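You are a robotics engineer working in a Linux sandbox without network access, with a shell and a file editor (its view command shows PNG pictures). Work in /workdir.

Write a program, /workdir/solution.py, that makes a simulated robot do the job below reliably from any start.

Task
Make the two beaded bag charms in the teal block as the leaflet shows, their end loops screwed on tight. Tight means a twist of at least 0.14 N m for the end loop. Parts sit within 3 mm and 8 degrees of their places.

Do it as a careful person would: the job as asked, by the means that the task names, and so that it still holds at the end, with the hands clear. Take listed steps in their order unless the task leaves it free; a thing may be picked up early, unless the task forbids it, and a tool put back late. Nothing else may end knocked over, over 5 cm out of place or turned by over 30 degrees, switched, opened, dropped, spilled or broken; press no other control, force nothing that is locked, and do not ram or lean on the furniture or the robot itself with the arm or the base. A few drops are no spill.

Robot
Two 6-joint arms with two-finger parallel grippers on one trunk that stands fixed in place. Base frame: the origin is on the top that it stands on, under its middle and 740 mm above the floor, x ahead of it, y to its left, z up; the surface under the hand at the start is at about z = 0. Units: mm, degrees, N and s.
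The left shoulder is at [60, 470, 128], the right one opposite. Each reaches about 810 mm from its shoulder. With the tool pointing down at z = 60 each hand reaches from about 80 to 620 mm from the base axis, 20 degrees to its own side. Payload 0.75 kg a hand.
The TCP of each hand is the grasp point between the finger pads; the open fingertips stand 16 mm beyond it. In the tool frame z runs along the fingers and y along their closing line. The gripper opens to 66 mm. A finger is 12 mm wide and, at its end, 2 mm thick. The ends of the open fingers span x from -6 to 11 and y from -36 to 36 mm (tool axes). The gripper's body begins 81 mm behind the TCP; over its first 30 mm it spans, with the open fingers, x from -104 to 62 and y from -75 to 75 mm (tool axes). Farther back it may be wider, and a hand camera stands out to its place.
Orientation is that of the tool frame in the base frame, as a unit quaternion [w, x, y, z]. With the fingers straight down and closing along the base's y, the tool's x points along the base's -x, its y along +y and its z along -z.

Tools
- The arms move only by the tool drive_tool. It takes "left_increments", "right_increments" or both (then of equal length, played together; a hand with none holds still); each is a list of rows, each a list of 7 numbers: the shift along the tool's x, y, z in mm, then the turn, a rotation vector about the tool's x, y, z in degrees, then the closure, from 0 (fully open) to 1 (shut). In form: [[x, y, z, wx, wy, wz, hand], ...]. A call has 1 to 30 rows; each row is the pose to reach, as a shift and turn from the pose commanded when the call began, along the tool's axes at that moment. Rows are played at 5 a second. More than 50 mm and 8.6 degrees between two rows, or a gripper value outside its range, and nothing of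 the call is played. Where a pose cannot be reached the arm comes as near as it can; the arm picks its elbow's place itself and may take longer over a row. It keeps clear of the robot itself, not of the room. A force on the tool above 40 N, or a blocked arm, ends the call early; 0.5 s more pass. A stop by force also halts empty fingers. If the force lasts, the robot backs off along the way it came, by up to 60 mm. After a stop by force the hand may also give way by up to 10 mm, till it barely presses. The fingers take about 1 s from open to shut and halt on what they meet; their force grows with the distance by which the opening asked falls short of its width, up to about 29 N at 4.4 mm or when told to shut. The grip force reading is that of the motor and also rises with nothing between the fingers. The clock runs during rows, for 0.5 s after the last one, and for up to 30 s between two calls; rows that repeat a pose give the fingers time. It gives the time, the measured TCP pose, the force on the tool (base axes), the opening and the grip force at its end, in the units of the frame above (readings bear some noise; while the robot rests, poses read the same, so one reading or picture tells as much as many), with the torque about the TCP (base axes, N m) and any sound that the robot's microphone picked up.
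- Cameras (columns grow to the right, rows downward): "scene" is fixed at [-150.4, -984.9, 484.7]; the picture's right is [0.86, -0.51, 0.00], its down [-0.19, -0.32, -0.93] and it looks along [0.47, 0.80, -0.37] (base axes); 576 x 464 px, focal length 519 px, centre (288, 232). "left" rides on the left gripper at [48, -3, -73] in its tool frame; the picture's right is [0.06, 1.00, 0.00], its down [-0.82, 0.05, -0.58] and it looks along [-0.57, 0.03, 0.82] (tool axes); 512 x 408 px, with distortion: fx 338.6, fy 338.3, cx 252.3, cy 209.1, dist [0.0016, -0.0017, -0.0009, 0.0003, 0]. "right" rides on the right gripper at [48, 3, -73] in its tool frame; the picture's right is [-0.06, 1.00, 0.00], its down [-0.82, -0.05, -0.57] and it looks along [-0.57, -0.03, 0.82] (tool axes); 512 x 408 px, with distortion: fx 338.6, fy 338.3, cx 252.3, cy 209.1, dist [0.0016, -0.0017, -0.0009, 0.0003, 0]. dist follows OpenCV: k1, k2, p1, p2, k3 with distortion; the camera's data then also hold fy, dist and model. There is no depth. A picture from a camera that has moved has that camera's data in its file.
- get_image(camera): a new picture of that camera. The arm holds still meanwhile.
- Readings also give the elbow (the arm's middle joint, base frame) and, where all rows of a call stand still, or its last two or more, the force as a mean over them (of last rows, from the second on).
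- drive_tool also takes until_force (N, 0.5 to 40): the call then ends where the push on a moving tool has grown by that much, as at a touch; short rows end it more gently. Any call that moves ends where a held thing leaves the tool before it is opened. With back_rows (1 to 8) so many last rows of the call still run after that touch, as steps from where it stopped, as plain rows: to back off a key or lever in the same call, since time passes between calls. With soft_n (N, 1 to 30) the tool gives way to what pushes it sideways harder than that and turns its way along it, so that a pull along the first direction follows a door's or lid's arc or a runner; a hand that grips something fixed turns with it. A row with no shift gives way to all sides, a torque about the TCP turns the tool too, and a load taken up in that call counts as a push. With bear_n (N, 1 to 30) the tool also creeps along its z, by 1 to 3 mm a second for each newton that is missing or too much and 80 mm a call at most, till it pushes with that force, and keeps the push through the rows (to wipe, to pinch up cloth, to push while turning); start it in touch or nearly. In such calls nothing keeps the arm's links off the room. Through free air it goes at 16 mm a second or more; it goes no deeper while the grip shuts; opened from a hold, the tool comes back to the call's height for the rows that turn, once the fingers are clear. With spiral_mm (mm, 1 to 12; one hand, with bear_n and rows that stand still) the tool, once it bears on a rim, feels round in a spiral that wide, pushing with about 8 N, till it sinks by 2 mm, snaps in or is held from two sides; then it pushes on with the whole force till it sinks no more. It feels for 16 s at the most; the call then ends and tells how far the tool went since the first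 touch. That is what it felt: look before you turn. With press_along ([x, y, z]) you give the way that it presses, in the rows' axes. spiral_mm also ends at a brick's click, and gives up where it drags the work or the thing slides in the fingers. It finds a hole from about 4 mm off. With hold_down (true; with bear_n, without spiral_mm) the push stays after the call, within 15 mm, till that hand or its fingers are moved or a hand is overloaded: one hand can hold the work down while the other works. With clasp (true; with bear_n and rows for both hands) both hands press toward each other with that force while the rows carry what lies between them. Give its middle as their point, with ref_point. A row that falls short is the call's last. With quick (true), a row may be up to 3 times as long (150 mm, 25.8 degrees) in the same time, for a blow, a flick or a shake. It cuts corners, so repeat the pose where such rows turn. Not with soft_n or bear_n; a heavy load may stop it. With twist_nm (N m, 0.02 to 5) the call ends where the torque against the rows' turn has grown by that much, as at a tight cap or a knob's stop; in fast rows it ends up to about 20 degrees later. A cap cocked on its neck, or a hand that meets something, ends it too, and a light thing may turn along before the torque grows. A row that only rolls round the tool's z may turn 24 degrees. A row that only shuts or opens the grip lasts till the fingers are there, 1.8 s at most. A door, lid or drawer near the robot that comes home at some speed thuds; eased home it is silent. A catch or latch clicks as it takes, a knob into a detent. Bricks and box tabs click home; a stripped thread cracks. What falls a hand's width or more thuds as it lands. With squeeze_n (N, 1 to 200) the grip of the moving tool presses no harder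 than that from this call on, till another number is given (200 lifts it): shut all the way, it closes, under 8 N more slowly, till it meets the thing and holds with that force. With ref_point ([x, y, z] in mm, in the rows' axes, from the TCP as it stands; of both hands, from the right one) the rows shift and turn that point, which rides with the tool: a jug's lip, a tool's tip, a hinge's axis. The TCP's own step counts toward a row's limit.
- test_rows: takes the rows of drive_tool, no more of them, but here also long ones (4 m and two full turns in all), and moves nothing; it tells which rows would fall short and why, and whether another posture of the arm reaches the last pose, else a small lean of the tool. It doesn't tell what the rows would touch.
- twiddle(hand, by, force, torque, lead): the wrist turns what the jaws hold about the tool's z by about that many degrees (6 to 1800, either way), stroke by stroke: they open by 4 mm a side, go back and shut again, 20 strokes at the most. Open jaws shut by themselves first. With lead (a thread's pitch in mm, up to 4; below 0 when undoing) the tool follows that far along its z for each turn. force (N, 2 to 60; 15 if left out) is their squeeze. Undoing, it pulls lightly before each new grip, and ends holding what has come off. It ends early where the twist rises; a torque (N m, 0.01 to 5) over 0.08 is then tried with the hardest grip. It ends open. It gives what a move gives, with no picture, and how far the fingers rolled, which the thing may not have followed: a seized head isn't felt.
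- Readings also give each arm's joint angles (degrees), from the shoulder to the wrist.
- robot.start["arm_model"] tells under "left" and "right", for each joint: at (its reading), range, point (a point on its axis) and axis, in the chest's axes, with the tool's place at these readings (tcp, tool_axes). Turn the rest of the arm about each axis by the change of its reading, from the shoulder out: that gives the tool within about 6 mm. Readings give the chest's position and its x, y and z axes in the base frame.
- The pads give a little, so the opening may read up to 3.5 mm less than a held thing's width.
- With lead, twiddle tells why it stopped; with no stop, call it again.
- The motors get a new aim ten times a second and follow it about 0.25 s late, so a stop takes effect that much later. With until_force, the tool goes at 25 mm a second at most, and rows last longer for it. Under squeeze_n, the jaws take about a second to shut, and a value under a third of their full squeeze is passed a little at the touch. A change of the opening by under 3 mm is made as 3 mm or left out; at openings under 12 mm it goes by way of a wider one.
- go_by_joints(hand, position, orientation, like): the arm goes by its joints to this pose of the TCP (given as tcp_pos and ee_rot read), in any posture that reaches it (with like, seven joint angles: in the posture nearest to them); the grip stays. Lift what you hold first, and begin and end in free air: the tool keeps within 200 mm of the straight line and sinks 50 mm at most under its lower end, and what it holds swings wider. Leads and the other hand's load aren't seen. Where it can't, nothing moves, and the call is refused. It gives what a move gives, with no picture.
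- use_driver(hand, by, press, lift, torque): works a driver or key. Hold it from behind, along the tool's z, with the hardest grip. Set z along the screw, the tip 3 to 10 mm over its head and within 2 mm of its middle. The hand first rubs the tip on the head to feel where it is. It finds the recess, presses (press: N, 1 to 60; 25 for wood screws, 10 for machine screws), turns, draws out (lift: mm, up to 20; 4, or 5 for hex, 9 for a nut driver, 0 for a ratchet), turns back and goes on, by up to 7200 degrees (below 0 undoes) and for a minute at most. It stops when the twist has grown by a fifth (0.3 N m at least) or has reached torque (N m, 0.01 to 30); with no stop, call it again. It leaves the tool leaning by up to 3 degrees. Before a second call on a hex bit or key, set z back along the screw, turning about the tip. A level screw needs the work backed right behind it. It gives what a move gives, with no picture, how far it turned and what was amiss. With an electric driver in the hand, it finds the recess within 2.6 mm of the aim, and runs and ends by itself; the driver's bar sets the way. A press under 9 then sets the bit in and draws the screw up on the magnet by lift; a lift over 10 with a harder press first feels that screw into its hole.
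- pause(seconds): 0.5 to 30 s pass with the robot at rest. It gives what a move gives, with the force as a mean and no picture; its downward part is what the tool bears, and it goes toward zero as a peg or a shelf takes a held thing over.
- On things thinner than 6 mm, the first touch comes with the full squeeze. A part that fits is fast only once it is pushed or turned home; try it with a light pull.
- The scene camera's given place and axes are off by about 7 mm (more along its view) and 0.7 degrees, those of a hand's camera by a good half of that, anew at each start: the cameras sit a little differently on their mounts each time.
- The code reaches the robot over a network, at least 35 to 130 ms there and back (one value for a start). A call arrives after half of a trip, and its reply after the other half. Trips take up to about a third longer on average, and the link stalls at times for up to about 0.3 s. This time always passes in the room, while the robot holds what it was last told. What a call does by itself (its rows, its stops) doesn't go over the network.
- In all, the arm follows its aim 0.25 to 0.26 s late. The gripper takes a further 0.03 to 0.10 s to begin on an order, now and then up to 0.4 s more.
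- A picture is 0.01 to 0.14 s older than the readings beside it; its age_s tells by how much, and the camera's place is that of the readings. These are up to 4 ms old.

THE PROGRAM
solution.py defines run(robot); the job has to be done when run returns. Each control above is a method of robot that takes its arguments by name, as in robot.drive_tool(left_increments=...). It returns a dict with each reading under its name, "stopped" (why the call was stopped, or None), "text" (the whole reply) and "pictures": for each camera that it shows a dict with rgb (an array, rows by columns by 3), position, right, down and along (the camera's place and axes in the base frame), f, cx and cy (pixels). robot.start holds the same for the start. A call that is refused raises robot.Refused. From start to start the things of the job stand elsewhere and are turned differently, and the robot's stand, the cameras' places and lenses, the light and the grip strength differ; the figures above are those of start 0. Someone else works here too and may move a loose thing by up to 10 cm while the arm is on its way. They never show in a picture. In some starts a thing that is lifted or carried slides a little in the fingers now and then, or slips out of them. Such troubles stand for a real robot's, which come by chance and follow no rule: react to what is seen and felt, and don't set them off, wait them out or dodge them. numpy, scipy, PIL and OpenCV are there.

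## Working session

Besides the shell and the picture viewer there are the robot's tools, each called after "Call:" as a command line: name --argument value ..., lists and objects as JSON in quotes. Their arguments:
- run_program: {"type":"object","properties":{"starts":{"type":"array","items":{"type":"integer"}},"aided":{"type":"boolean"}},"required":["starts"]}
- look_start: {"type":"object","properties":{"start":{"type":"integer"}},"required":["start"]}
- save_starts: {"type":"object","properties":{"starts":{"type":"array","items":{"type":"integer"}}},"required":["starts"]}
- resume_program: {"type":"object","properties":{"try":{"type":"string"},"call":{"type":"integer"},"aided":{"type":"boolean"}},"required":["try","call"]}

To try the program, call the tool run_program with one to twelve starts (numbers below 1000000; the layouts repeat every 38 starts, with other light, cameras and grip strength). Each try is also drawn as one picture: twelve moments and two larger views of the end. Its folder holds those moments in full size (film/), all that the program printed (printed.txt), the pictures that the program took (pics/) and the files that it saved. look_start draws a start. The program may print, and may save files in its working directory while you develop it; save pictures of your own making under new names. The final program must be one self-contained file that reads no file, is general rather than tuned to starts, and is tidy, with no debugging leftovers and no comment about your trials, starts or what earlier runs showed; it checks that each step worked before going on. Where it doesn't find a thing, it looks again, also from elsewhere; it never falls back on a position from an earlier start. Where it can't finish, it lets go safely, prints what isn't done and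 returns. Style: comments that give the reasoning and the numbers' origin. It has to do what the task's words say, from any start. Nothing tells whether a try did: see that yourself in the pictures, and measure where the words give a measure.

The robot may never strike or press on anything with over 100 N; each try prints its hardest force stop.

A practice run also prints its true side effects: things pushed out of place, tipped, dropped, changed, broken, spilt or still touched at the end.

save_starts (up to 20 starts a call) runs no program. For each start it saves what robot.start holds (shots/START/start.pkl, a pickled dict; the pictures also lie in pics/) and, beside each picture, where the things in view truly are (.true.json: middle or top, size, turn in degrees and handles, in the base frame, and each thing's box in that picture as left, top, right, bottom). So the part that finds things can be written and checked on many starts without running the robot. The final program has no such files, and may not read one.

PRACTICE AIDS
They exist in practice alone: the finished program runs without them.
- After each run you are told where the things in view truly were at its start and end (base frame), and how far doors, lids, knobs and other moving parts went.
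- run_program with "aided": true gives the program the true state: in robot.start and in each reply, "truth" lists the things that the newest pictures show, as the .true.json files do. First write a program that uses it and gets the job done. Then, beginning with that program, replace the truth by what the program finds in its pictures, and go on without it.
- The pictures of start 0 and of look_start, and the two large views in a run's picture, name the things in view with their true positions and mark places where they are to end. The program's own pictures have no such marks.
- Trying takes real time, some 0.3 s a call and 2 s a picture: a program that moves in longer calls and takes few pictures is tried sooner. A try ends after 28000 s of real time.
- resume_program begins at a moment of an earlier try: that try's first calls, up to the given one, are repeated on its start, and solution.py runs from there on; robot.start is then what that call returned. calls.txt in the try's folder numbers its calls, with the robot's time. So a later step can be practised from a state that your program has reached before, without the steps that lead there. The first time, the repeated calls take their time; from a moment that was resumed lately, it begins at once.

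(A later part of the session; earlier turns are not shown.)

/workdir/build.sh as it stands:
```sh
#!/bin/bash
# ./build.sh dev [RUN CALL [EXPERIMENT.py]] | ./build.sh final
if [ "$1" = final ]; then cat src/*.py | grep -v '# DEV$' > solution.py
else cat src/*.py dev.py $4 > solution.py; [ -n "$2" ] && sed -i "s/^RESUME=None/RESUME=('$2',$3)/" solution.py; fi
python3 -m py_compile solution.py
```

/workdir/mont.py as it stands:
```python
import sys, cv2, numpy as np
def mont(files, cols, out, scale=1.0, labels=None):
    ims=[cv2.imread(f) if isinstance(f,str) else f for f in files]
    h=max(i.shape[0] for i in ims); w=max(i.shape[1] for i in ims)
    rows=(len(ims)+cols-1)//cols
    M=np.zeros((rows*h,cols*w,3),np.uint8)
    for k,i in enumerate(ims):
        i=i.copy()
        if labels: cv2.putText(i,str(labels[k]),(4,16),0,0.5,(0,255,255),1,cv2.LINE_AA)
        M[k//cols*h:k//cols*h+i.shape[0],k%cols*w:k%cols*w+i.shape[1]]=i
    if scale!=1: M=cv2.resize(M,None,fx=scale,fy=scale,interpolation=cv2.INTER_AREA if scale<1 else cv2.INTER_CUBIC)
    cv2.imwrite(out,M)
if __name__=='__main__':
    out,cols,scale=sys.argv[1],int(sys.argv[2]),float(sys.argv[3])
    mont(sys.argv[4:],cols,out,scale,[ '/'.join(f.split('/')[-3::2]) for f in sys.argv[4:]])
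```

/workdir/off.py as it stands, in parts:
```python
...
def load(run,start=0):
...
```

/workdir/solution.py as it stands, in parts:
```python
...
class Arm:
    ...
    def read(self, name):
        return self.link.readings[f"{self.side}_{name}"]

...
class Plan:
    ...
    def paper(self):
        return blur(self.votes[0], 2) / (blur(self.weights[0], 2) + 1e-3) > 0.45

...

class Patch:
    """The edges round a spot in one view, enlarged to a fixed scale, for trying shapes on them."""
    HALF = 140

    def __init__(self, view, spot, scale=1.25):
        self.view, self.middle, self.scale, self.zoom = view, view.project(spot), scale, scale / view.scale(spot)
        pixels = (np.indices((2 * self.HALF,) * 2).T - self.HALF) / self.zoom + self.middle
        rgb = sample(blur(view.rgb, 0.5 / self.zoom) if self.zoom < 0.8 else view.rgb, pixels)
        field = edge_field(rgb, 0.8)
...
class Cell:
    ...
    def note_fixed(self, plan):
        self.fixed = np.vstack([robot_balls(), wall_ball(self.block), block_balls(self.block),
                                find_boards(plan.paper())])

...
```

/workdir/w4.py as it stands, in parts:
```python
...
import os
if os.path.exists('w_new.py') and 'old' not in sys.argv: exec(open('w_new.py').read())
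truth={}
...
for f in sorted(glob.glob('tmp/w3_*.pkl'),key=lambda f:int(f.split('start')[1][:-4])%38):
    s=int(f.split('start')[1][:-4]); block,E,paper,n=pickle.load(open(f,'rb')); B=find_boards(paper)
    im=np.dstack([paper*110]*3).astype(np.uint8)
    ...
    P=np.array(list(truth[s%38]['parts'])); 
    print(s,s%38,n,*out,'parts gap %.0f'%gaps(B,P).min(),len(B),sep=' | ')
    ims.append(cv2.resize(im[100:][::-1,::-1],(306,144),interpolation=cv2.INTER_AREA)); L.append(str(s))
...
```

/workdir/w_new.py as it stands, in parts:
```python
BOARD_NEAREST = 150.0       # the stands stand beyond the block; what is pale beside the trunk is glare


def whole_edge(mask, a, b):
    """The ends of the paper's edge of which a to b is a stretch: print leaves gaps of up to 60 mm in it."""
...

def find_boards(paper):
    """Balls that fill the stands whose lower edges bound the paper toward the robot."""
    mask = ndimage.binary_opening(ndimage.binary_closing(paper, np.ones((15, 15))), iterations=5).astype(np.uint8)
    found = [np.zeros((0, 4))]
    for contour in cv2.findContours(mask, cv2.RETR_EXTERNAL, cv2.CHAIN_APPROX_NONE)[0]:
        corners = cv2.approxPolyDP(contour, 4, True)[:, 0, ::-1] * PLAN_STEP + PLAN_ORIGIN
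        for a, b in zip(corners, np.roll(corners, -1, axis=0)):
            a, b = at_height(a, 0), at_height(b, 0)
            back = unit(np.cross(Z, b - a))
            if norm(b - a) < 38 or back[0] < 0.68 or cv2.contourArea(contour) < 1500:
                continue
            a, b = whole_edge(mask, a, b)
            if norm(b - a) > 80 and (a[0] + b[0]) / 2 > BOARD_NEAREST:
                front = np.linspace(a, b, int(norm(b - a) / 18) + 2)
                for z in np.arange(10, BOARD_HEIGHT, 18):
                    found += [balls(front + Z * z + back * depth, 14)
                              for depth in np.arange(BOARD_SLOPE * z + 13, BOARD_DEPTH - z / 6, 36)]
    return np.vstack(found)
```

View /workdir/tmp/k.png

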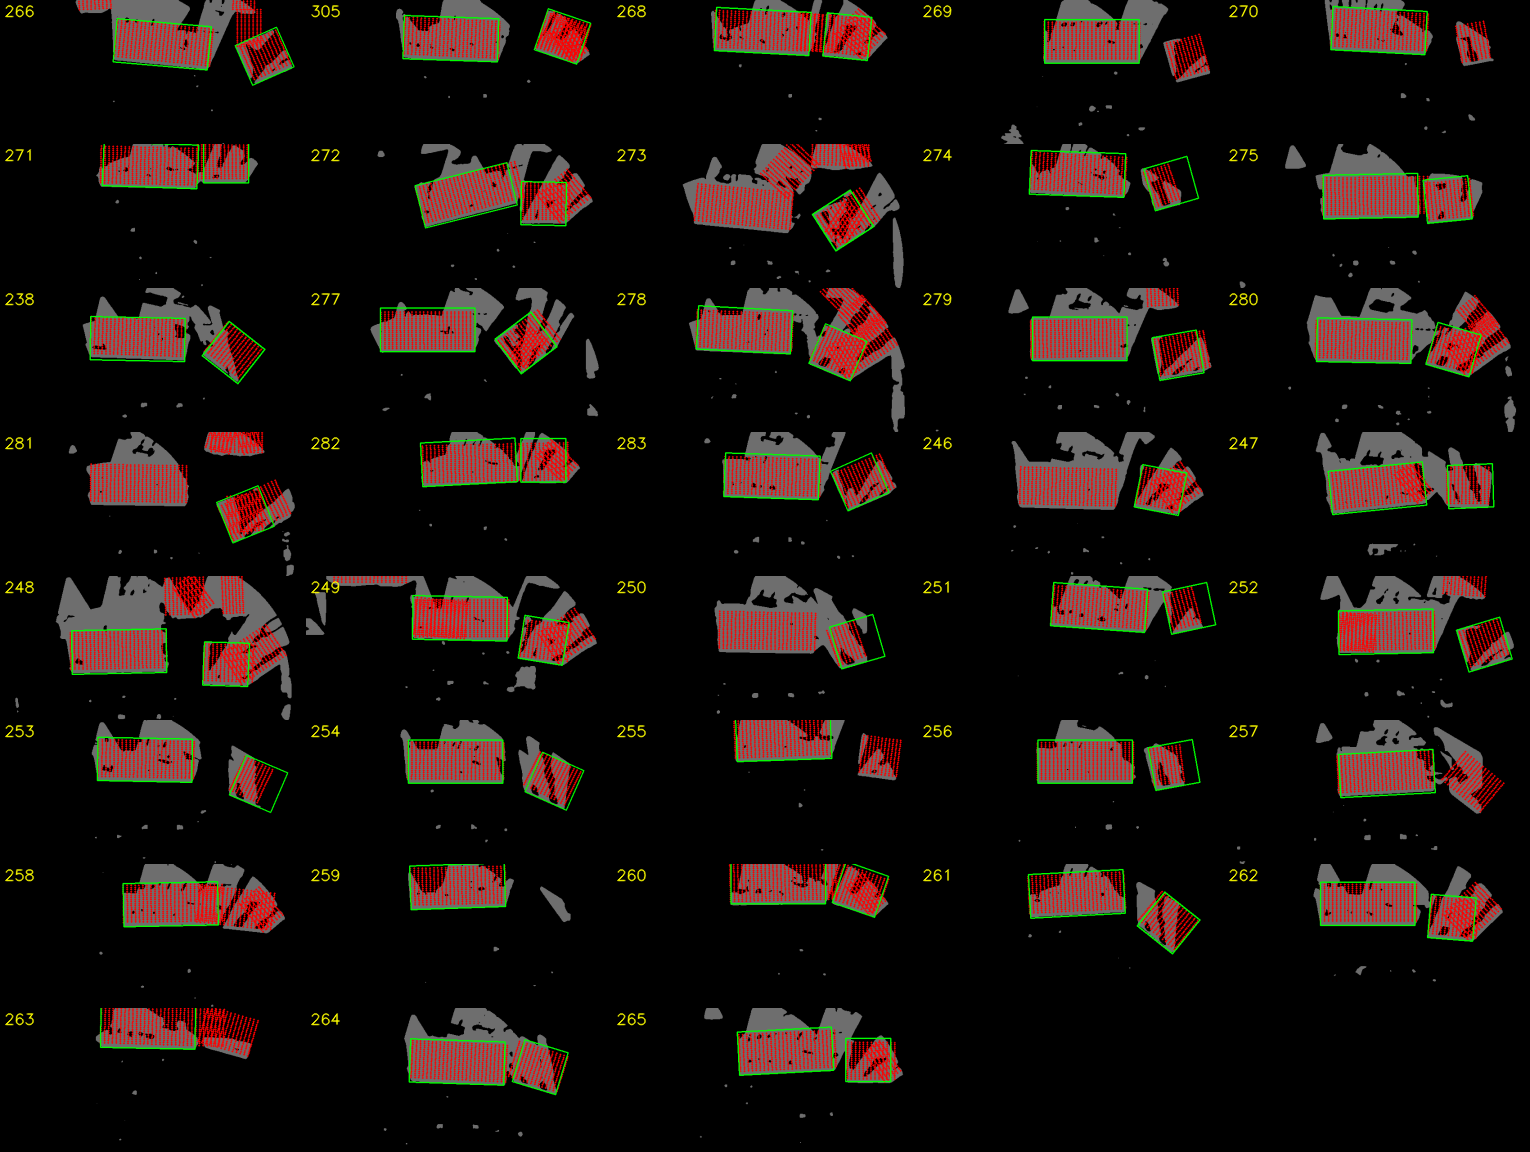

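```bash
cd /workdir && python3 - <<'EOF'
s=open('w_new.py').read()
s=s.replace('''BOARD_NEAREST = 150.0       # the stands stand beyond the block; what is pale beside the trunk is glare


''','')
s=s.replace('''def find_boards(paper):
    """Balls that fill the stands whose lower edges bound the paper toward the robot."""''','''def find_boards(paper, block):
    """Balls that fill the stands whose lower edges bound the paper toward the robot.

    They stand beyond the block; a pale patch that begins beside it is glare on a mat.
    """''')
s=s.replace("(a[0] + b[0]) / 2 > BOARD_NEAREST:","(a[0] + b[0]) / 2 > block[0] + 15:")
open('w_new.py','w').write(s)
import glob
f=[f for f in glob.glob('src/*.py') if 'def find_boards' in open(f).read()][0]
t=open(f).read(); i=t.index('def find_boards'); j=t.index('class Patch')
open(f,'w').write(t[:i]+s+'\n\n'+t[j:])
f=[f for f in glob.glob('src/*.py') if 'find_boards(plan.paper())' in open(f).read()][0]
t=open(f).read(); open(f,'w').write(t.replace('find_boards(plan.paper())','find_boards(plan.paper(), self.block)'))
t=open('w4.py').read().replace('B=find_boards(paper)','B=find_boards(paper,block); near=B[B[:,2]<11][:,0].min()-block[0]').replace("len(B),sep","'nearest %.0f'%near,len(B),sep"); open('w4.py','w').write(t)
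EOF
rm w_new.py; ./build.sh final; diff final_045.py solution.py; awk 'length>120' solution.py; python3 w4.py | cut -d'|' -f1,4-
```

```text
1007,1009c1007,1023
< def find_boards(paper):
<     """Balls that fill the stands whose lower edges bound the paper toward the robot."""
<     mask = ndimage.binary_opening(ndimage.binary_closing(paper, np.ones((15, 15))), iterations=5)
---
> def whole_edge(mask, a, b):
>     """The ends of the paper's edge of which a to b is a stretch: print leaves gaps of up to 60 mm in it."""
>     along, length = unit(b - a), norm(b - a)
>     steps = np.arange(-130, length + 130, 5)
>     lines = np.array([a + np.outer(steps, along) + np.cross(Z, along) * depth for depth in (12, -12)])
>     inside, outside = sample(mask, (lines[..., :2] - PLAN_ORIGIN)[..., ::-1] / PLAN_STEP) > 0
>     edge = steps[(inside & ~outside) | ((steps >= 0) & (steps <= length))]
>     stretch = next(run for run in np.split(edge, np.flatnonzero(np.diff(edge) > 60) + 1) if 0 in run)
>     return a + along * stretch[0], a + along * stretch[-1]
> 
> 
> def find_boards(paper, block):
>     """Balls that fill the stands whose lower edges bound the paper toward the robot.
> 
>     They stand beyond the block; a pale patch that begins beside it is glare on a mat.
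>     """
>     mask = ndimage.binary_opening(ndimage.binary_closing(paper, np.ones((15, 15))), iterations=5).astype(np.uint8)
1011c1025
<     for contour in cv2.findContours(mask.astype(np.uint8), cv2.RETR_EXTERNAL, cv2.CHAIN_APPROX_NONE)[0]:
---
>     for contour in cv2.findContours(mask, cv2.RETR_EXTERNAL, cv2.CHAIN_APPROX_NONE)[0]:
1016c1030,1033
<             if norm(b - a) > 70 and back[0] > 0.68 and cv2.contourArea(contour) > 1500:
---
>             if norm(b - a) < 38 or back[0] < 0.68 or cv2.contourArea(contour) < 1500:
>                 continue
>             a, b = whole_edge(mask, a, b)
>             if norm(b - a) > 80 and (a[0] + b[0]) / 2 > block[0] + 15:
1268c1285
<                                 find_boards(plan.paper())])
---
>                                 find_boards(plan.paper(), self.block)])
266 | leaf ends   2  -1 max   4 | bead ends   6  -1 max   6 | parts gap 59 | nearest 120 | 2655
305 | leaf ends  -1  -5 max  -0 | bead ends  -6   1 max   1 | parts gap 40 | nearest 151 | 2475
268 | leaf ends  -7  -3 max  -1 | bead ends  -4  -2 max  -1 | parts gap 69 | nearest 167 | 2790
269 | leaf ends  -3  -5 max  -1 | ? | parts gap 68 | nearest 127 | 1575
270 | leaf ends  -6  -4 max  -2 | ? | parts gap 51 | nearest 150 | 1485
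271 | leaf ends  -6  -6 max  -3 | bead ends  -2  -2 max  -1 | parts gap 77 | nearest 200 | 1755
272 | leaf ends  -3   3 max   4 | bead ends   3   3 max   5 | parts gap 91 | nearest 122 | 2295
273 | ? | bead ends   2  -7 max   2 | parts gap 44 | nearest 75 | 3690
274 | leaf ends  -1  -9 max   1 | bead ends  -8  71 max  71 | parts gap 52 | nearest 147 | 1485
275 | leaf ends  -6  -4 max  -3 | bead ends  -2  -7 max  -2 | parts gap 56 | nearest 193 | 1755
238 | leaf ends   6  -1 max   7 | bead ends   2   4 max   4 | parts gap 117 | nearest 123 | 1665
277 | leaf ends -10  -9 max  -5 | bead ends  -2  -4 max  -2 | parts gap 48 | nearest 121 | 2070
278 | leaf ends -11  -8 max  -4 | bead ends  -3  -6 max  -1 | parts gap 52 | nearest 82 | 3240
279 | leaf ends  -6  -3 max  -0 | bead ends   0  -1 max   1 | parts gap 43 | nearest 140 | 2160
280 | leaf ends  -4  -8 max  -2 | bead ends  -7  -2 max  -2 | parts gap 54 | nearest 147 | 2700
281 | ? | bead ends  -8  -3 max  -0 | parts gap 64 | nearest 53 | 3555
282 | leaf ends  -5  -8 max  -3 | bead ends  -9  -6 max  -5 | parts gap 82 | nearest 207 | 1980
283 | leaf ends  -9  -6 max  -4 | bead ends  -3  -9 max  -3 | parts gap 63 | nearest 147 | 1755
246 | ? | bead ends  -3  -1 max   1 | parts gap 68 | nearest 172 | 2160
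247 | leaf ends  -0  -0 max   2 | bead ends   3   8 max   8 | parts gap 65 | nearest 181 | 1935
248 | leaf ends  -1  -1 max   1 | bead ends  -2  -2 max   0 | parts gap 65 | nearest 145 | 3510
249 | leaf ends  -0  -2 max  -0 | bead ends  -8  -4 max  -1 | parts gap 29 | nearest 87 | 3735
250 | ? | bead ends  -2  72 max  72 | parts gap 76 | nearest 135 | 1485
251 | leaf ends  -5  -5 max  -3 | bead ends  -1  52 max  52 | parts gap 80 | nearest 190 | 1485
252 | leaf ends  -5  -3 max  -2 | bead ends   3   4 max   4 | parts gap 43 | nearest 124 | 2610
253 | leaf ends  -4  -3 max  -1 | bead ends   0  58 max  58 | parts gap 44 | nearest 111 | 1530
254 | leaf ends  -2  -6 max  -0 | bead ends   3   4 max   4 | parts gap 63 | nearest 101 | 1710
255 | leaf ends  -5  -5 max  -2 | ? | parts gap 57 | nearest 127 | 1620
256 | leaf ends  -6  -4 max  -2 | bead ends  -0  52 max  52 | parts gap 43 | nearest 188 | 1530
257 | leaf ends   1   0 max   3 | ? | parts gap 52 | nearest 117 | 1755
258 | leaf ends  -3  -8 max  -1 | ? | parts gap 47 | nearest 176 | 2430
259 | leaf ends  -3  -8 max  -1 | ? | parts gap 86 | nearest 195 | 1125
260 | leaf ends -11  -2 max  -1 | bead ends  -6  -8 max  -4 | parts gap 95 | nearest 157 | 2205
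261 | leaf ends  -2  -3 max   1 | bead ends   1  -0 max   2 | parts gap 94 | nearest 47 | 1710
262 | leaf ends  -4  -3 max  -1 | bead ends  -4  -6 max  -1 | parts gap 46 | nearest 139 | 2295
263 | leaf ends  -3  -8 max  -1 | ? | parts gap 46 | nearest 165 | 2070
264 | leaf ends   0  -4 max   0 | bead ends  -6  -9 max  -4 | parts gap 44 | nearest 157 | 1755
265 | leaf ends  -4  -5 max  -3 | bead ends  -5 -13 max  -5 | parts gap 65 | nearest 151 | 1980
```

Call:
run_program --starts '[319,315,325,328,337,311]'

```text
start 319: the program ran to its end; ended at 1025 s after 629 calls; force stops 0; side effects: none; picture: runs/054_start319/film.png
truly, at the start (base frame, mm): charm bar middle [364.0, 185.0, 49.0], turned -124.0 degrees; round bead middle [320.0, 333.0, 9.0], turned 119.0 degrees; flat bead middle [339.0, -172.0, 5.0], turned 161.0 degrees; flat bead middle [-22.0, -152.0, 5.0], turned -163.0 degrees; faceted bead middle [315.0, 247.0, 8.0], turned 100.0 degrees; charm bar middle [255.0, -125.0, 49.0], turned -97.0 degrees; faceted bead middle [205.0, -204.0, 8.0], turned -159.0 degrees; flat bead middle [-9.0, 256.0, 5.0], turned 149.0 degrees; round bead middle [151.0, 344.0, 9.0], turned -114.0 degrees; flat bead middle [354.0, 100.0, 5.0], turned 106.0 degrees; long bead middle [302.0, -239.0, 10.0], turned 136.0 degrees; end loop middle [156.0, 294.0, 8.0], turned -177.0 degrees; end loop middle [172.0, -80.0, 8.0], turned -92.0 degrees; bead pattern card middle [374.0, -411.0, 133.0], turned -68.0 degrees; display plan card middle [479.0, -780.0, 133.0], turned -90.0 degrees; oval stone middle [155.0, 660.0, 8.0], turned -65.0 degrees
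truly, at the end (base frame, mm): flat bead middle [211.0, 18.0, 80.0], turned -178.0 degrees; flat bead middle [210.0, 18.0, 53.0], turned 154.0 degrees; charm bar middle [210.0, 18.0, 63.0], turned -93.0 degrees; faceted bead middle [210.0, 18.0, 41.0], turned -148.0 degrees; round bead middle [210.0, 19.0, 67.0], turned 93.0 degrees; long bead middle [210.0, 18.0, 95.0], turned 155.0 degrees; end loop middle [211.0, 101.0, 121.0], turned -53.0 degrees; end loop middle [209.0, 17.0, 121.0], turned -138.0 degrees; bead pattern card middle [374.0, -411.0, 133.0], turned -68.0 degrees; oval stone middle [155.0, 660.0, 8.0], turned -65.0 degrees; handbag mirror middle [35.0, -665.0, 37.0], turned -90.0 degrees; frame holder middle [215.0, -750.0, 12.0], turned -90.0 degrees; handbag mirror middle [-7.0, -665.0, 37.0], turned -90.0 degrees
Both charms stand in the block, with their end loops tight.

start 315: the program ran to its end; ended at 922 s after 407 calls; force stops 0; side effects: none; picture: runs/054_start315/film.png
truly, at the start (base frame, mm): charm bar middle [350.0, 247.0, 49.0], turned -132.0 degrees; round bead middle [318.0, 308.0, 9.0], turned 79.0 degrees; flat bead middle [3.0, -119.0, 5.0], turned -5.0 degrees; flat bead middle [345.0, 25.0, 5.0], turned -142.0 degrees; faceted bead middle [397.0, 205.0, 8.0], turned -89.0 degrees; charm bar middle [328.0, -112.0, 49.0], turned -49.0 degrees; faceted bead middle [266.0, -102.0, 8.0], turned 41.0 degrees; flat bead middle [78.0, 64.0, 5.0], turned -93.0 degrees; round bead middle [339.0, 93.0, 9.0], turned -154.0 degrees; flat bead middle [410.0, -56.0, 5.0], turned 34.0 degrees; long bead middle [387.0, 21.0, 10.0], turned 27.0 degrees; end loop middle [175.0, 140.0, 8.0], turned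 174.0 degrees; end loop middle [107.0, 10.0, 8.0], turned -57.0 degrees; leaflet middle [554.0, 139.0, 133.0], turned -90.0 degrees; bead pattern card middle [496.0, -298.0, 133.0], turned -53.0 degrees; round stone middle [270.0, 655.0, 8.0], turned -90.0 degrees
truly, at the end (base frame, mm): charm bar middle [260.0, 102.0, 63.0], turned -180.0 degrees; round bead middle [260.0, 102.0, 43.0], turned 46.0 degrees; flat bead middle [260.0, 17.0, 80.0], turned -53.0 degrees; long bead middle [260.0, 102.0, 71.0], turned 142.0 degrees; flat bead middle [261.0, 17.0, 53.0], turned -134.0 degrees; faceted bead middle [260.0, 103.0, 98.0], turned -114.0 degrees; charm bar middle [260.0, 18.0, 63.0], turned 0.0 degrees; faceted bead middle [260.0, 17.0, 42.0], turned 53.0 degrees; flat bead middle [259.0, 102.0, 86.0], turned -146.0 degrees; round bead middle [260.0, 18.0, 67.0], turned -143.0 degrees; flat bead middle [260.0, 101.0, 57.0], turned 133.0 degrees; long bead middle [260.0, 17.0, 95.0], turned 91.0 degrees; end loop middle [135.0, 91.0, 8.0], turned 140.0 degrees; end loop middle [107.0, 10.0, 8.0], turned -57.0 degrees; sign post middle [303.0, -683.0, 103.0], turned 90.0 degrees; bead pattern card middle [496.0, -298.0, 133.0], turned -53.0 degrees
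Stopped: the loop was not found.
Not done on the left charm: loop.
Not done on the right charm: loop.

start 325: the program ran to its end; ended at 997 s after 662 calls; force stops 0; side effects: none; picture: runs/054_start325/film.png
truly, at the start (base frame, mm): charm bar middle [189.0, 89.0, 49.0], turned -93.0 degrees; round bead middle [106.0, 131.0, 9.0], turned 162.0 degrees; flat bead middle [396.0, -40.0, 5.0], turned -107.0 degrees; long bead middle [427.0, 68.0, 10.0], turned 98.0 degrees; flat bead middle [275.0, -237.0, 5.0], turned -18.0 degrees; faceted bead middle [355.0, 153.0, 8.0], turned -68.0 degrees; charm bar middle [394.0, -208.0, 49.0], turned -67.0 degrees; faceted bead middle [375.0, 59.0, 8.0], turned -39.0 degrees; flat bead middle [238.0, 235.0, 5.0], turned -107.0 degrees; round bead middle [119.0, 207.0, 9.0], turned -83.0 degrees; flat bead middle [336.0, -36.0, 5.0], turned -139.0 degrees; long bead middle [230.0, -180.0, 10.0], turned 162.0 degrees; end loop middle [310.0, 103.0, 8.0], turned -25.0 degrees; end loop middle [378.0, -103.0, 8.0], turned -95.0 degrees; leaflet middle [552.0, -4.0, 133.0], turned -91.0 degrees; bead pattern card middle [454.0, -376.0, 133.0], turned -99.0 degrees
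truly, at the end (base frame, mm): charm bar middle [260.0, 2.0, 63.0], turned -91.0 degrees; round bead middle [259.0, 2.0, 43.0], turned -179.0 degrees; flat bead middle [260.0, -82.0, 80.0], turned -133.0 degrees; long bead middle [259.0, 2.0, 71.0], turned 124.0 degrees; flat bead middle [260.0, -82.0, 53.0], turned -13.0 degrees; faceted bead middle [259.0, 2.0, 97.0], turned -87.0 degrees; charm bar middle [260.0, -82.0, 63.0], turned 87.0 degrees; faceted bead middle [260.0, -81.0, 41.0], turned -32.0 degrees; flat bead middle [259.0, 2.0, 85.0], turned -131.0 degrees; round bead middle [260.0, -81.0, 67.0], turned 167.0 degrees; flat bead middle [259.0, 2.0, 56.0], turned -138.0 degrees; long bead middle [260.0, -81.0, 95.0], turned 161.0 degrees; end loop middle [261.0, 2.0, 121.0], turned -5.0 degrees; end loop middle [260.0, -83.0, 121.0], turned -94.0 degrees; bead pattern card middle [454.0, -376.0, 133.0], turned -99.0 degrees; oval stone middle [205.0, 560.0, 8.0], turned -65.0 degrees
Both charms stand in the block, with their end loops tight.

start 328: the program ran to its end; ended at 955 s after 584 calls; force stops 0; side effects: none; picture: runs/054_start328/film.png
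truly, at the start (base frame, mm): charm bar middle [350.0, -4.0, 49.0], turned -105.0 degrees; round bead middle [272.0, 138.0, 9.0], turned -176.0 degrees; flat bead middle [172.0, -197.0, 5.0], turned -129.0 degrees; long bead middle [352.0, 88.0, 10.0], turned 152.0 degrees; flat bead middle [339.0, -53.0, 5.0], turned 26.0 degrees; faceted bead middle [144.0, 179.0, 8.0], turned 83.0 degrees; charm bar middle [241.0, -154.0, 49.0], turned -108.0 degrees; faceted bead middle [274.0, -284.0, 8.0], turned 109.0 degrees; flat bead middle [296.0, 216.0, 5.0], turned -51.0 degrees; round bead middle [183.0, 96.0, 9.0], turned 38.0 degrees; flat bead middle [137.0, -374.0, 5.0], turned 52.0 degrees; long bead middle [115.0, -230.0, 10.0], turned -85.0 degrees; end loop middle [14.0, 190.0, 8.0], turned 148.0 degrees; end loop middle [225.0, -255.0, 8.0], turned 16.0 degrees; leaflet middle [492.0, -40.0, 133.0], turned -89.0 degrees
truly, at the end (base frame, mm): charm bar middle [210.0, 2.0, 63.0], turned -92.0 degrees; round bead middle [209.0, 2.0, 43.0], turned 175.0 degrees; flat bead middle [209.0, 1.0, 56.0], turned -117.0 degrees; long bead middle [210.0, 2.0, 71.0], turned 132.0 degrees; faceted bead middle [209.0, 2.0, 97.0], turned 81.0 degrees; charm bar middle [210.0, -82.0, 63.0], turned 177.0 degrees; faceted bead middle [210.0, -81.0, 41.0], turned 157.0 degrees; flat bead middle [210.0, 2.0, 85.0], turned -81.0 degrees; round bead middle [210.0, -81.0, 67.0], turned 20.0 degrees; flat bead middle [210.0, -81.0, 80.0], turned -57.0 degrees; long bead middle [210.0, -81.0, 95.0], turned -103.0 degrees; end loop middle [210.0, 1.0, 121.0], turned -57.0 degrees; end loop middle [210.0, -83.0, 121.0], turned -70.0 degrees; bead pattern card middle [435.0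, -477.0, 133.0], turned -73.0 degrees; round stone middle [220.0, 555.0, 8.0], turned -90.0 degrees; oval stone middle [155.0, 560.0, 8.0], turned -65.0 degrees
Both charms stand in the block, with their end loops tight.

start 337: the program ran to its end; ended at 1271 s after 779 calls; force stops 0; side effects: none; picture: runs/054_start337/film.png
truly, at the start (base frame, mm): charm bar middle [427.0, 46.0, 49.0], turned -72.0 degrees; flat bead middle [381.0, -258.0, 5.0], turned -126.0 degrees; long bead middle [414.0, 176.0, 10.0], turned -125.0 degrees; flat bead middle [346.0, -148.0, 5.0], turned -51.0 degrees; faceted bead middle [313.0, 191.0, 8.0], turned 40.0 degrees; charm bar middle [315.0, -207.0, 49.0], turned -78.0 degrees; faceted bead middle [406.0, -67.0, 8.0], turned 50.0 degrees; flat bead middle [301.0, 128.0, 5.0], turned -24.0 degrees; round bead middle [376.0, 26.0, 9.0], turned 101.0 degrees; flat bead middle [182.0, -9.0, 5.0], turned -132.0 degrees; long bead middle [223.0, -60.0, 10.0], turned 131.0 degrees; end loop middle [179.0, 46.0, 8.0], turned 71.0 degrees; end loop middle [283.0, -254.0, 8.0], turned 78.0 degrees; leaflet middle [607.0, -27.0, 133.0], turned -87.0 degrees; bead pattern card middle [477.0, -434.0, 133.0], turned -129.0 degrees
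truly, at the end (base frame, mm): charm bar middle [310.0, 2.0, 63.0], turned -180.0 degrees; round bead middle [310.0, 2.0, 43.0], turned -4.0 degrees; flat bead middle [310.0, -83.0, 80.0], turned -110.0 degrees; long bead middle [309.0, 2.0, 71.0], turned -144.0 degrees; flat bead middle [310.0, -83.0, 53.0], turned 7.0 degrees; faceted bead middle [309.0, 2.0, 98.0], turned 158.0 degrees; charm bar middle [310.0, -82.0, 63.0], turned -90.0 degrees; faceted bead middle [310.0, -82.0, 42.0], turned 67.0 degrees; flat bead middle [309.0, 2.0, 86.0], turned -41.0 degrees; round bead middle [310.0, -83.0, 67.0], turned 160.0 degrees; flat bead middle [309.0, 2.0, 57.0], turned 138.0 degrees; long bead middle [310.0, -83.0, 95.0], turned 83.0 degrees; end loop middle [310.0, 3.0, 122.0], turned 75.0 degrees; end loop middle [283.0, -254.0, 8.0], turned 78.0 degrees; bead pattern card middle [477.0, -434.0, 133.0], turned -129.0 degrees; oval stone middle [255.0, 560.0, 8.0], turned -65.0 degrees
Stopped: the end loop is not on its rod.
Not done on the left charm: loop.
Not done on the right charm: loop.

start 311: the program ran to its end; ended at 986 s after 621 calls; force stops 0; side effects: none; picture: runs/054_start311/film.png
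truly, at the start (base frame, mm): charm bar middle [288.0, 94.0, 49.0], turned -74.0 degrees; round bead middle [152.0, 381.0, 9.0], turned 35.0 degrees; flat bead middle [312.0, -19.0, 5.0], turned 133.0 degrees; long bead middle [52.0, 181.0, 10.0], turned 123.0 degrees; flat bead middle [278.0, -146.0, 5.0], turned 158.0 degrees; faceted bead middle [108.0, 23.0, 8.0], turned 143.0 degrees; charm bar middle [147.0, -57.0, 49.0], turned -57.0 degrees; faceted bead middle [46.0, -188.0, 8.0], turned 146.0 degrees; flat bead middle [229.0, 251.0, 5.0], turned -106.0 degrees; round bead middle [128.0, 329.0, 9.0], turned 21.0 degrees; flat bead middle [130.0, -198.0, 5.0], turned 52.0 degrees; long bead middle [177.0, -275.0, 10.0], turned -17.0 degrees; end loop middle [278.0, 161.0, 8.0], turned 161.0 degrees; end loop middle [162.0, -140.0, 8.0], turned -76.0 degrees; bead pattern card middle [400.0, -347.0, 133.0], turned -57.0 degrees; display plan card middle [479.0, -780.0, 133.0], turned -90.0 degrees
truly, at the end (base frame, mm): charm bar middle [210.0, 102.0, 63.0], turned -92.0 degrees; round bead middle [210.0, 101.0, 43.0], turned 98.0 degrees; flat bead middle [210.0, 102.0, 56.0], turned -117.0 degrees; long bead middle [210.0, 101.0, 71.0], turned 146.0 degrees; flat bead middle [210.0, 18.0, 53.0], turned 162.0 degrees; faceted bead middle [210.0, 102.0, 97.0], turned 158.0 degrees; charm bar middle [210.0, 18.0, 63.0], turned -93.0 degrees; faceted bead middle [210.0, 19.0, 41.0], turned 132.0 degrees; flat bead middle [210.0, 102.0, 85.0], turned -126.0 degrees; round bead middle [210.0, 17.0, 67.0], turned -114.0 degrees; end loop middle [209.0, 103.0, 121.0], turned 127.0 degrees; end loop middle [210.0, 17.0, 121.0], turned -101.0 degrees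; bead pattern card middle [400.0, -347.0, 133.0], turned -57.0 degrees; round stone middle [220.0, 655.0, 8.0], turned -90.0 degrees; oval stone middle [155.0, 660.0, 8.0], turned -65.0 degrees; frame holder middle [215.0, -750.0, 12.0], turned -90.0 degrees
Both charms stand in the block, with their end loops tight.
```

```bash
cd /workdir && cat > w6.py <<'EOF'
import sys,glob,os,json,cv2,numpy as np
from mont import mont
run=sys.argv[1]; t0,t1=map(float,sys.argv[2:4])
G=[(int(l.split()[0]),float(l.split()[1])) for l in open(f'runs/{run}/calls.txt') if 'get_image' in l]
F=[f for f in sorted(glob.glob(f'runs/{run}/pics/*_[lr]*.png'),key=lambda f:int(os.path.basename(f).split('_')[0])) if not os.path.basename(f).startswith('000')]
ims=[];L=[]
for (c,t),f in zip(G,F):
    pic=json.load(open(f[:-3]+'json'))
    if t0<=t<=t1:
        print(c,t,os.path.basename(f),np.round(pic['position']),np.round(pic['along'],2))
        ims.append(cv2.resize(cv2.imread(f)[:306,64:448],(256,204),interpolation=cv2.INTER_AREA)); L.append('%d %.0f'%(c,t))
mont(ims[:36],6,sys.argv[4],labels=L[:36])
EOF
python3 w6.py 054_start315 540 760 tmp/a.png; echo; python3 w6.py 054_start337 620 1300 tmp/b.png; grep -c . runs/054_start337/calls.txt; grep -v "drive_tool$\|get_image$" runs/054_start337/calls.txt runs/054_start315/calls.txt
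```

```text
331 549.2 371_left.png [338.  61. 238.] [-0.56 -0.07 -0.83]
333 553.1 373_left.png [252. 141. 236.] [ 0.06 -0.59 -0.8 ]
335 586.9 376_left.png [461. 260. 375.] [-0.66 -0.06 -0.75]
337 589.9 378_left.png [348. 178. 375.] [-0.44 -0.53 -0.73]
339 603.0 380_left.png [215.  73. 376.] [ 0.05 -0.7  -0.71]
341 608.5 382_left.png [275. 212. 376.] [ 0.47  0.5  -0.73]
343 618.3 385_left.png [224.  78. 377.] [-0.03  0.66 -0.75]
347 629.4 389_right.png [ 372. -261.  373.] [-0.66  0.02 -0.75]
349 639.3 391_right.png [ 402. -317.  374.] [ 0.04  0.67 -0.74]
351 643.6 393_right.png [169. -59. 372.] [-0.44  0.51 -0.74]
354 680.6 397_right.png [ 275. -339.  372.] [ 0.49 -0.51 -0.71]
357 685.4 400_left.png [256. 374. 376.] [ 0.7   0.04 -0.71]
359 697.7 402_left.png [226. 198. 377.] [-0.02  0.67 -0.75]
361 703.2 404_left.png [ 86.  53. 375.] [ 0.52 -0.47 -0.71]
363 715.3 407_left.png [127. 313. 374.] [ 0.05 -0.7  -0.71]
365 719.0 409_left.png [177.  53. 375.] [ 0.52 -0.47 -0.71]
367 723.4 411_left.png [ 92.  94. 376.] [ 0.45  0.5  -0.74]
369 728.8 413_left.png [124.  73. 375.] [ 0.05 -0.7  -0.71]
371 751.4 415_left.png [173.  53. 237.] [ 0.58  0.03 -0.81]
373 755.4 418_left.png [260. -26. 240.] [-0.03  0.55 -0.83]

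392 622.9 436_left.png [284.   2. 150.] [ 0.84  0.02 -0.54]
395 633.4 439_right.png [410. -96. 116.] [ 0.03  0.82 -0.57]
399 644.0 443_left.png [415. 102. 120.] [ 0.   -0.79 -0.61]
402 654.6 446_right.png [461. -88. 122.] [-0.4   0.78 -0.48]
407 660.1 452_right.png [443. -68.  67.] [-0.31  0.82 -0.48]
412 665.5 457_right.png [405. -27. 103.] [ 0.1   0.86 -0.49]
419 681.9 464_left.png [301. -15. 152.] [ 0.73  0.43 -0.53]
422 692.5 468_right.png [409. -45. 116.] [ 0.03  0.83 -0.56]
425 703.3 471_left.png [504.  95. 122.] [-0.7  -0.38 -0.6 ]
427 706.5 473_left.png [416. 153. 121.] [ 0.   -0.79 -0.61]
429 708.9 475_left.png [412. 150. 120.] [-0.   -0.84 -0.54]
434 713.6 480_left.png [416. 122.  65.] [-0.05 -0.84 -0.53]
440 723.7 486_left.png [410.  42. 130.] [ 0.08  0.25 -0.97]
446 732.0 493_left.png [374.  41. 146.] [ 0.59  0.12 -0.8 ]
452 738.1 499_left.png [374.  45.  86.] [ 0.59  0.09 -0.8 ]
456 742.6 503_left.png [273.   7. 238.] [ 0.58 -0.11 -0.81]
467 755.0 514_left.png [276.   6. 226.] [ 0.57 -0.11 -0.81]
472 768.0 519_right.png [270. -55. 150.] [-0.58 -0.11 -0.81]
477 772.7 525_right.png [270. -53.  91.] [-0.58 -0.12 -0.81]
481 777.5 529_right.png [ 350. -110.  242.] [-0.49  0.33 -0.81]
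489 787.0 537_right.png [ 349. -111.  227.] [-0.5   0.32 -0.8 ]
492 791.0 540_right.png [212.  24. 150.] [-0.52  0.27 -0.81]
497 796.6 545_right.png [214.  28.  88.] [-0.55  0.21 -0.81]
501 805.5 549_right.png [161.  34. 126.] [ 0.35 -0.44 -0.82]
510 826.7 559_left.png [145.  40. 145.] [ 0.08 -0.06 -1.  ]
515 831.4 564_left.png [175.  13. 100.] [ 0.08 -0.06 -1.  ]
520 842.1 569_left.png [442. 139.  56.] [-0.36 -0.92 -0.13]
529 855.7 578_left.png [376.  62. 148.] [ 0.56 -0.16 -0.81]
534 860.6 584_left.png [380.  69.  88.] [ 0.55 -0.19 -0.82]
538 865.1 588_left.png [271.  -5. 236.] [ 0.6   0.04 -0.8 ]
544 872.0 594_left.png [271.  -4. 197.] [ 0.61  0.03 -0.79]
546 873.8 596_left.png [273.  -6. 203.] [ 0.61  0.03 -0.79]
551 878.8 601_left.png [272.  -3. 236.] [ 0.6   0.05 -0.8 ]
561 891.7 611_left.png [275.  -6. 196.] [ 0.6   0.02 -0.8 ]
563 893.5 613_left.png [276.  -8. 202.] [ 0.6   0.03 -0.8 ]
566 895.8 616_left.png [273.  -3. 237.] [ 0.6   0.05 -0.8 ]
575 906.2 626_left.png [271.  -4. 197.] [ 0.6   0.03 -0.8 ]
577 908.0 628_left.png [272.  -5. 204.] [ 0.61  0.02 -0.8 ]
581 911.1 632_left.png [272.  -3. 237.] [ 0.6   0.05 -0.8 ]
590 922.0 641_left.png [267.  -7. 193.] [ 0.66  0.04 -0.75]
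592 923.7 643_left.png [268.  -9. 200.] [ 0.66  0.03 -0.75]
596 927.0 647_left.png [274.  -4. 235.] [ 0.6   0.05 -0.8 ]
646 1010.6 699_left.png [361. -12. 253.] [-0.53  0.15 -0.84]
660 1038.9 713_left.png [359. -12. 244.] [-0.54  0.16 -0.83]
711 1132.4 766_left.png [360. -12. 246.] [-0.54  0.16 -0.83]
725 1160.9 780_left.png [361. -13. 245.] [-0.54  0.16 -0.83]
739 1189.5 795_left.png [361. -12. 243.] [-0.54  0.17 -0.83]
753 1218.3 809_left.png [360. -12. 244.] [-0.53  0.16 -0.83]
767 1246.6 824_left.png [360. -13. 244.] [-0.53  0.16 -0.83]
779
runs/054_start337/calls.txt:3 5.2 s go_by_joints
runs/054_start337/calls.txt:6 10.7 s go_by_joints
runs/054_start337/calls.txt:78 166.1 s go_by_joints
runs/054_start315/calls.txt:3 3.2 s go_by_joints
runs/054_start315/calls.txt:6 9.9 s go_by_joints
```

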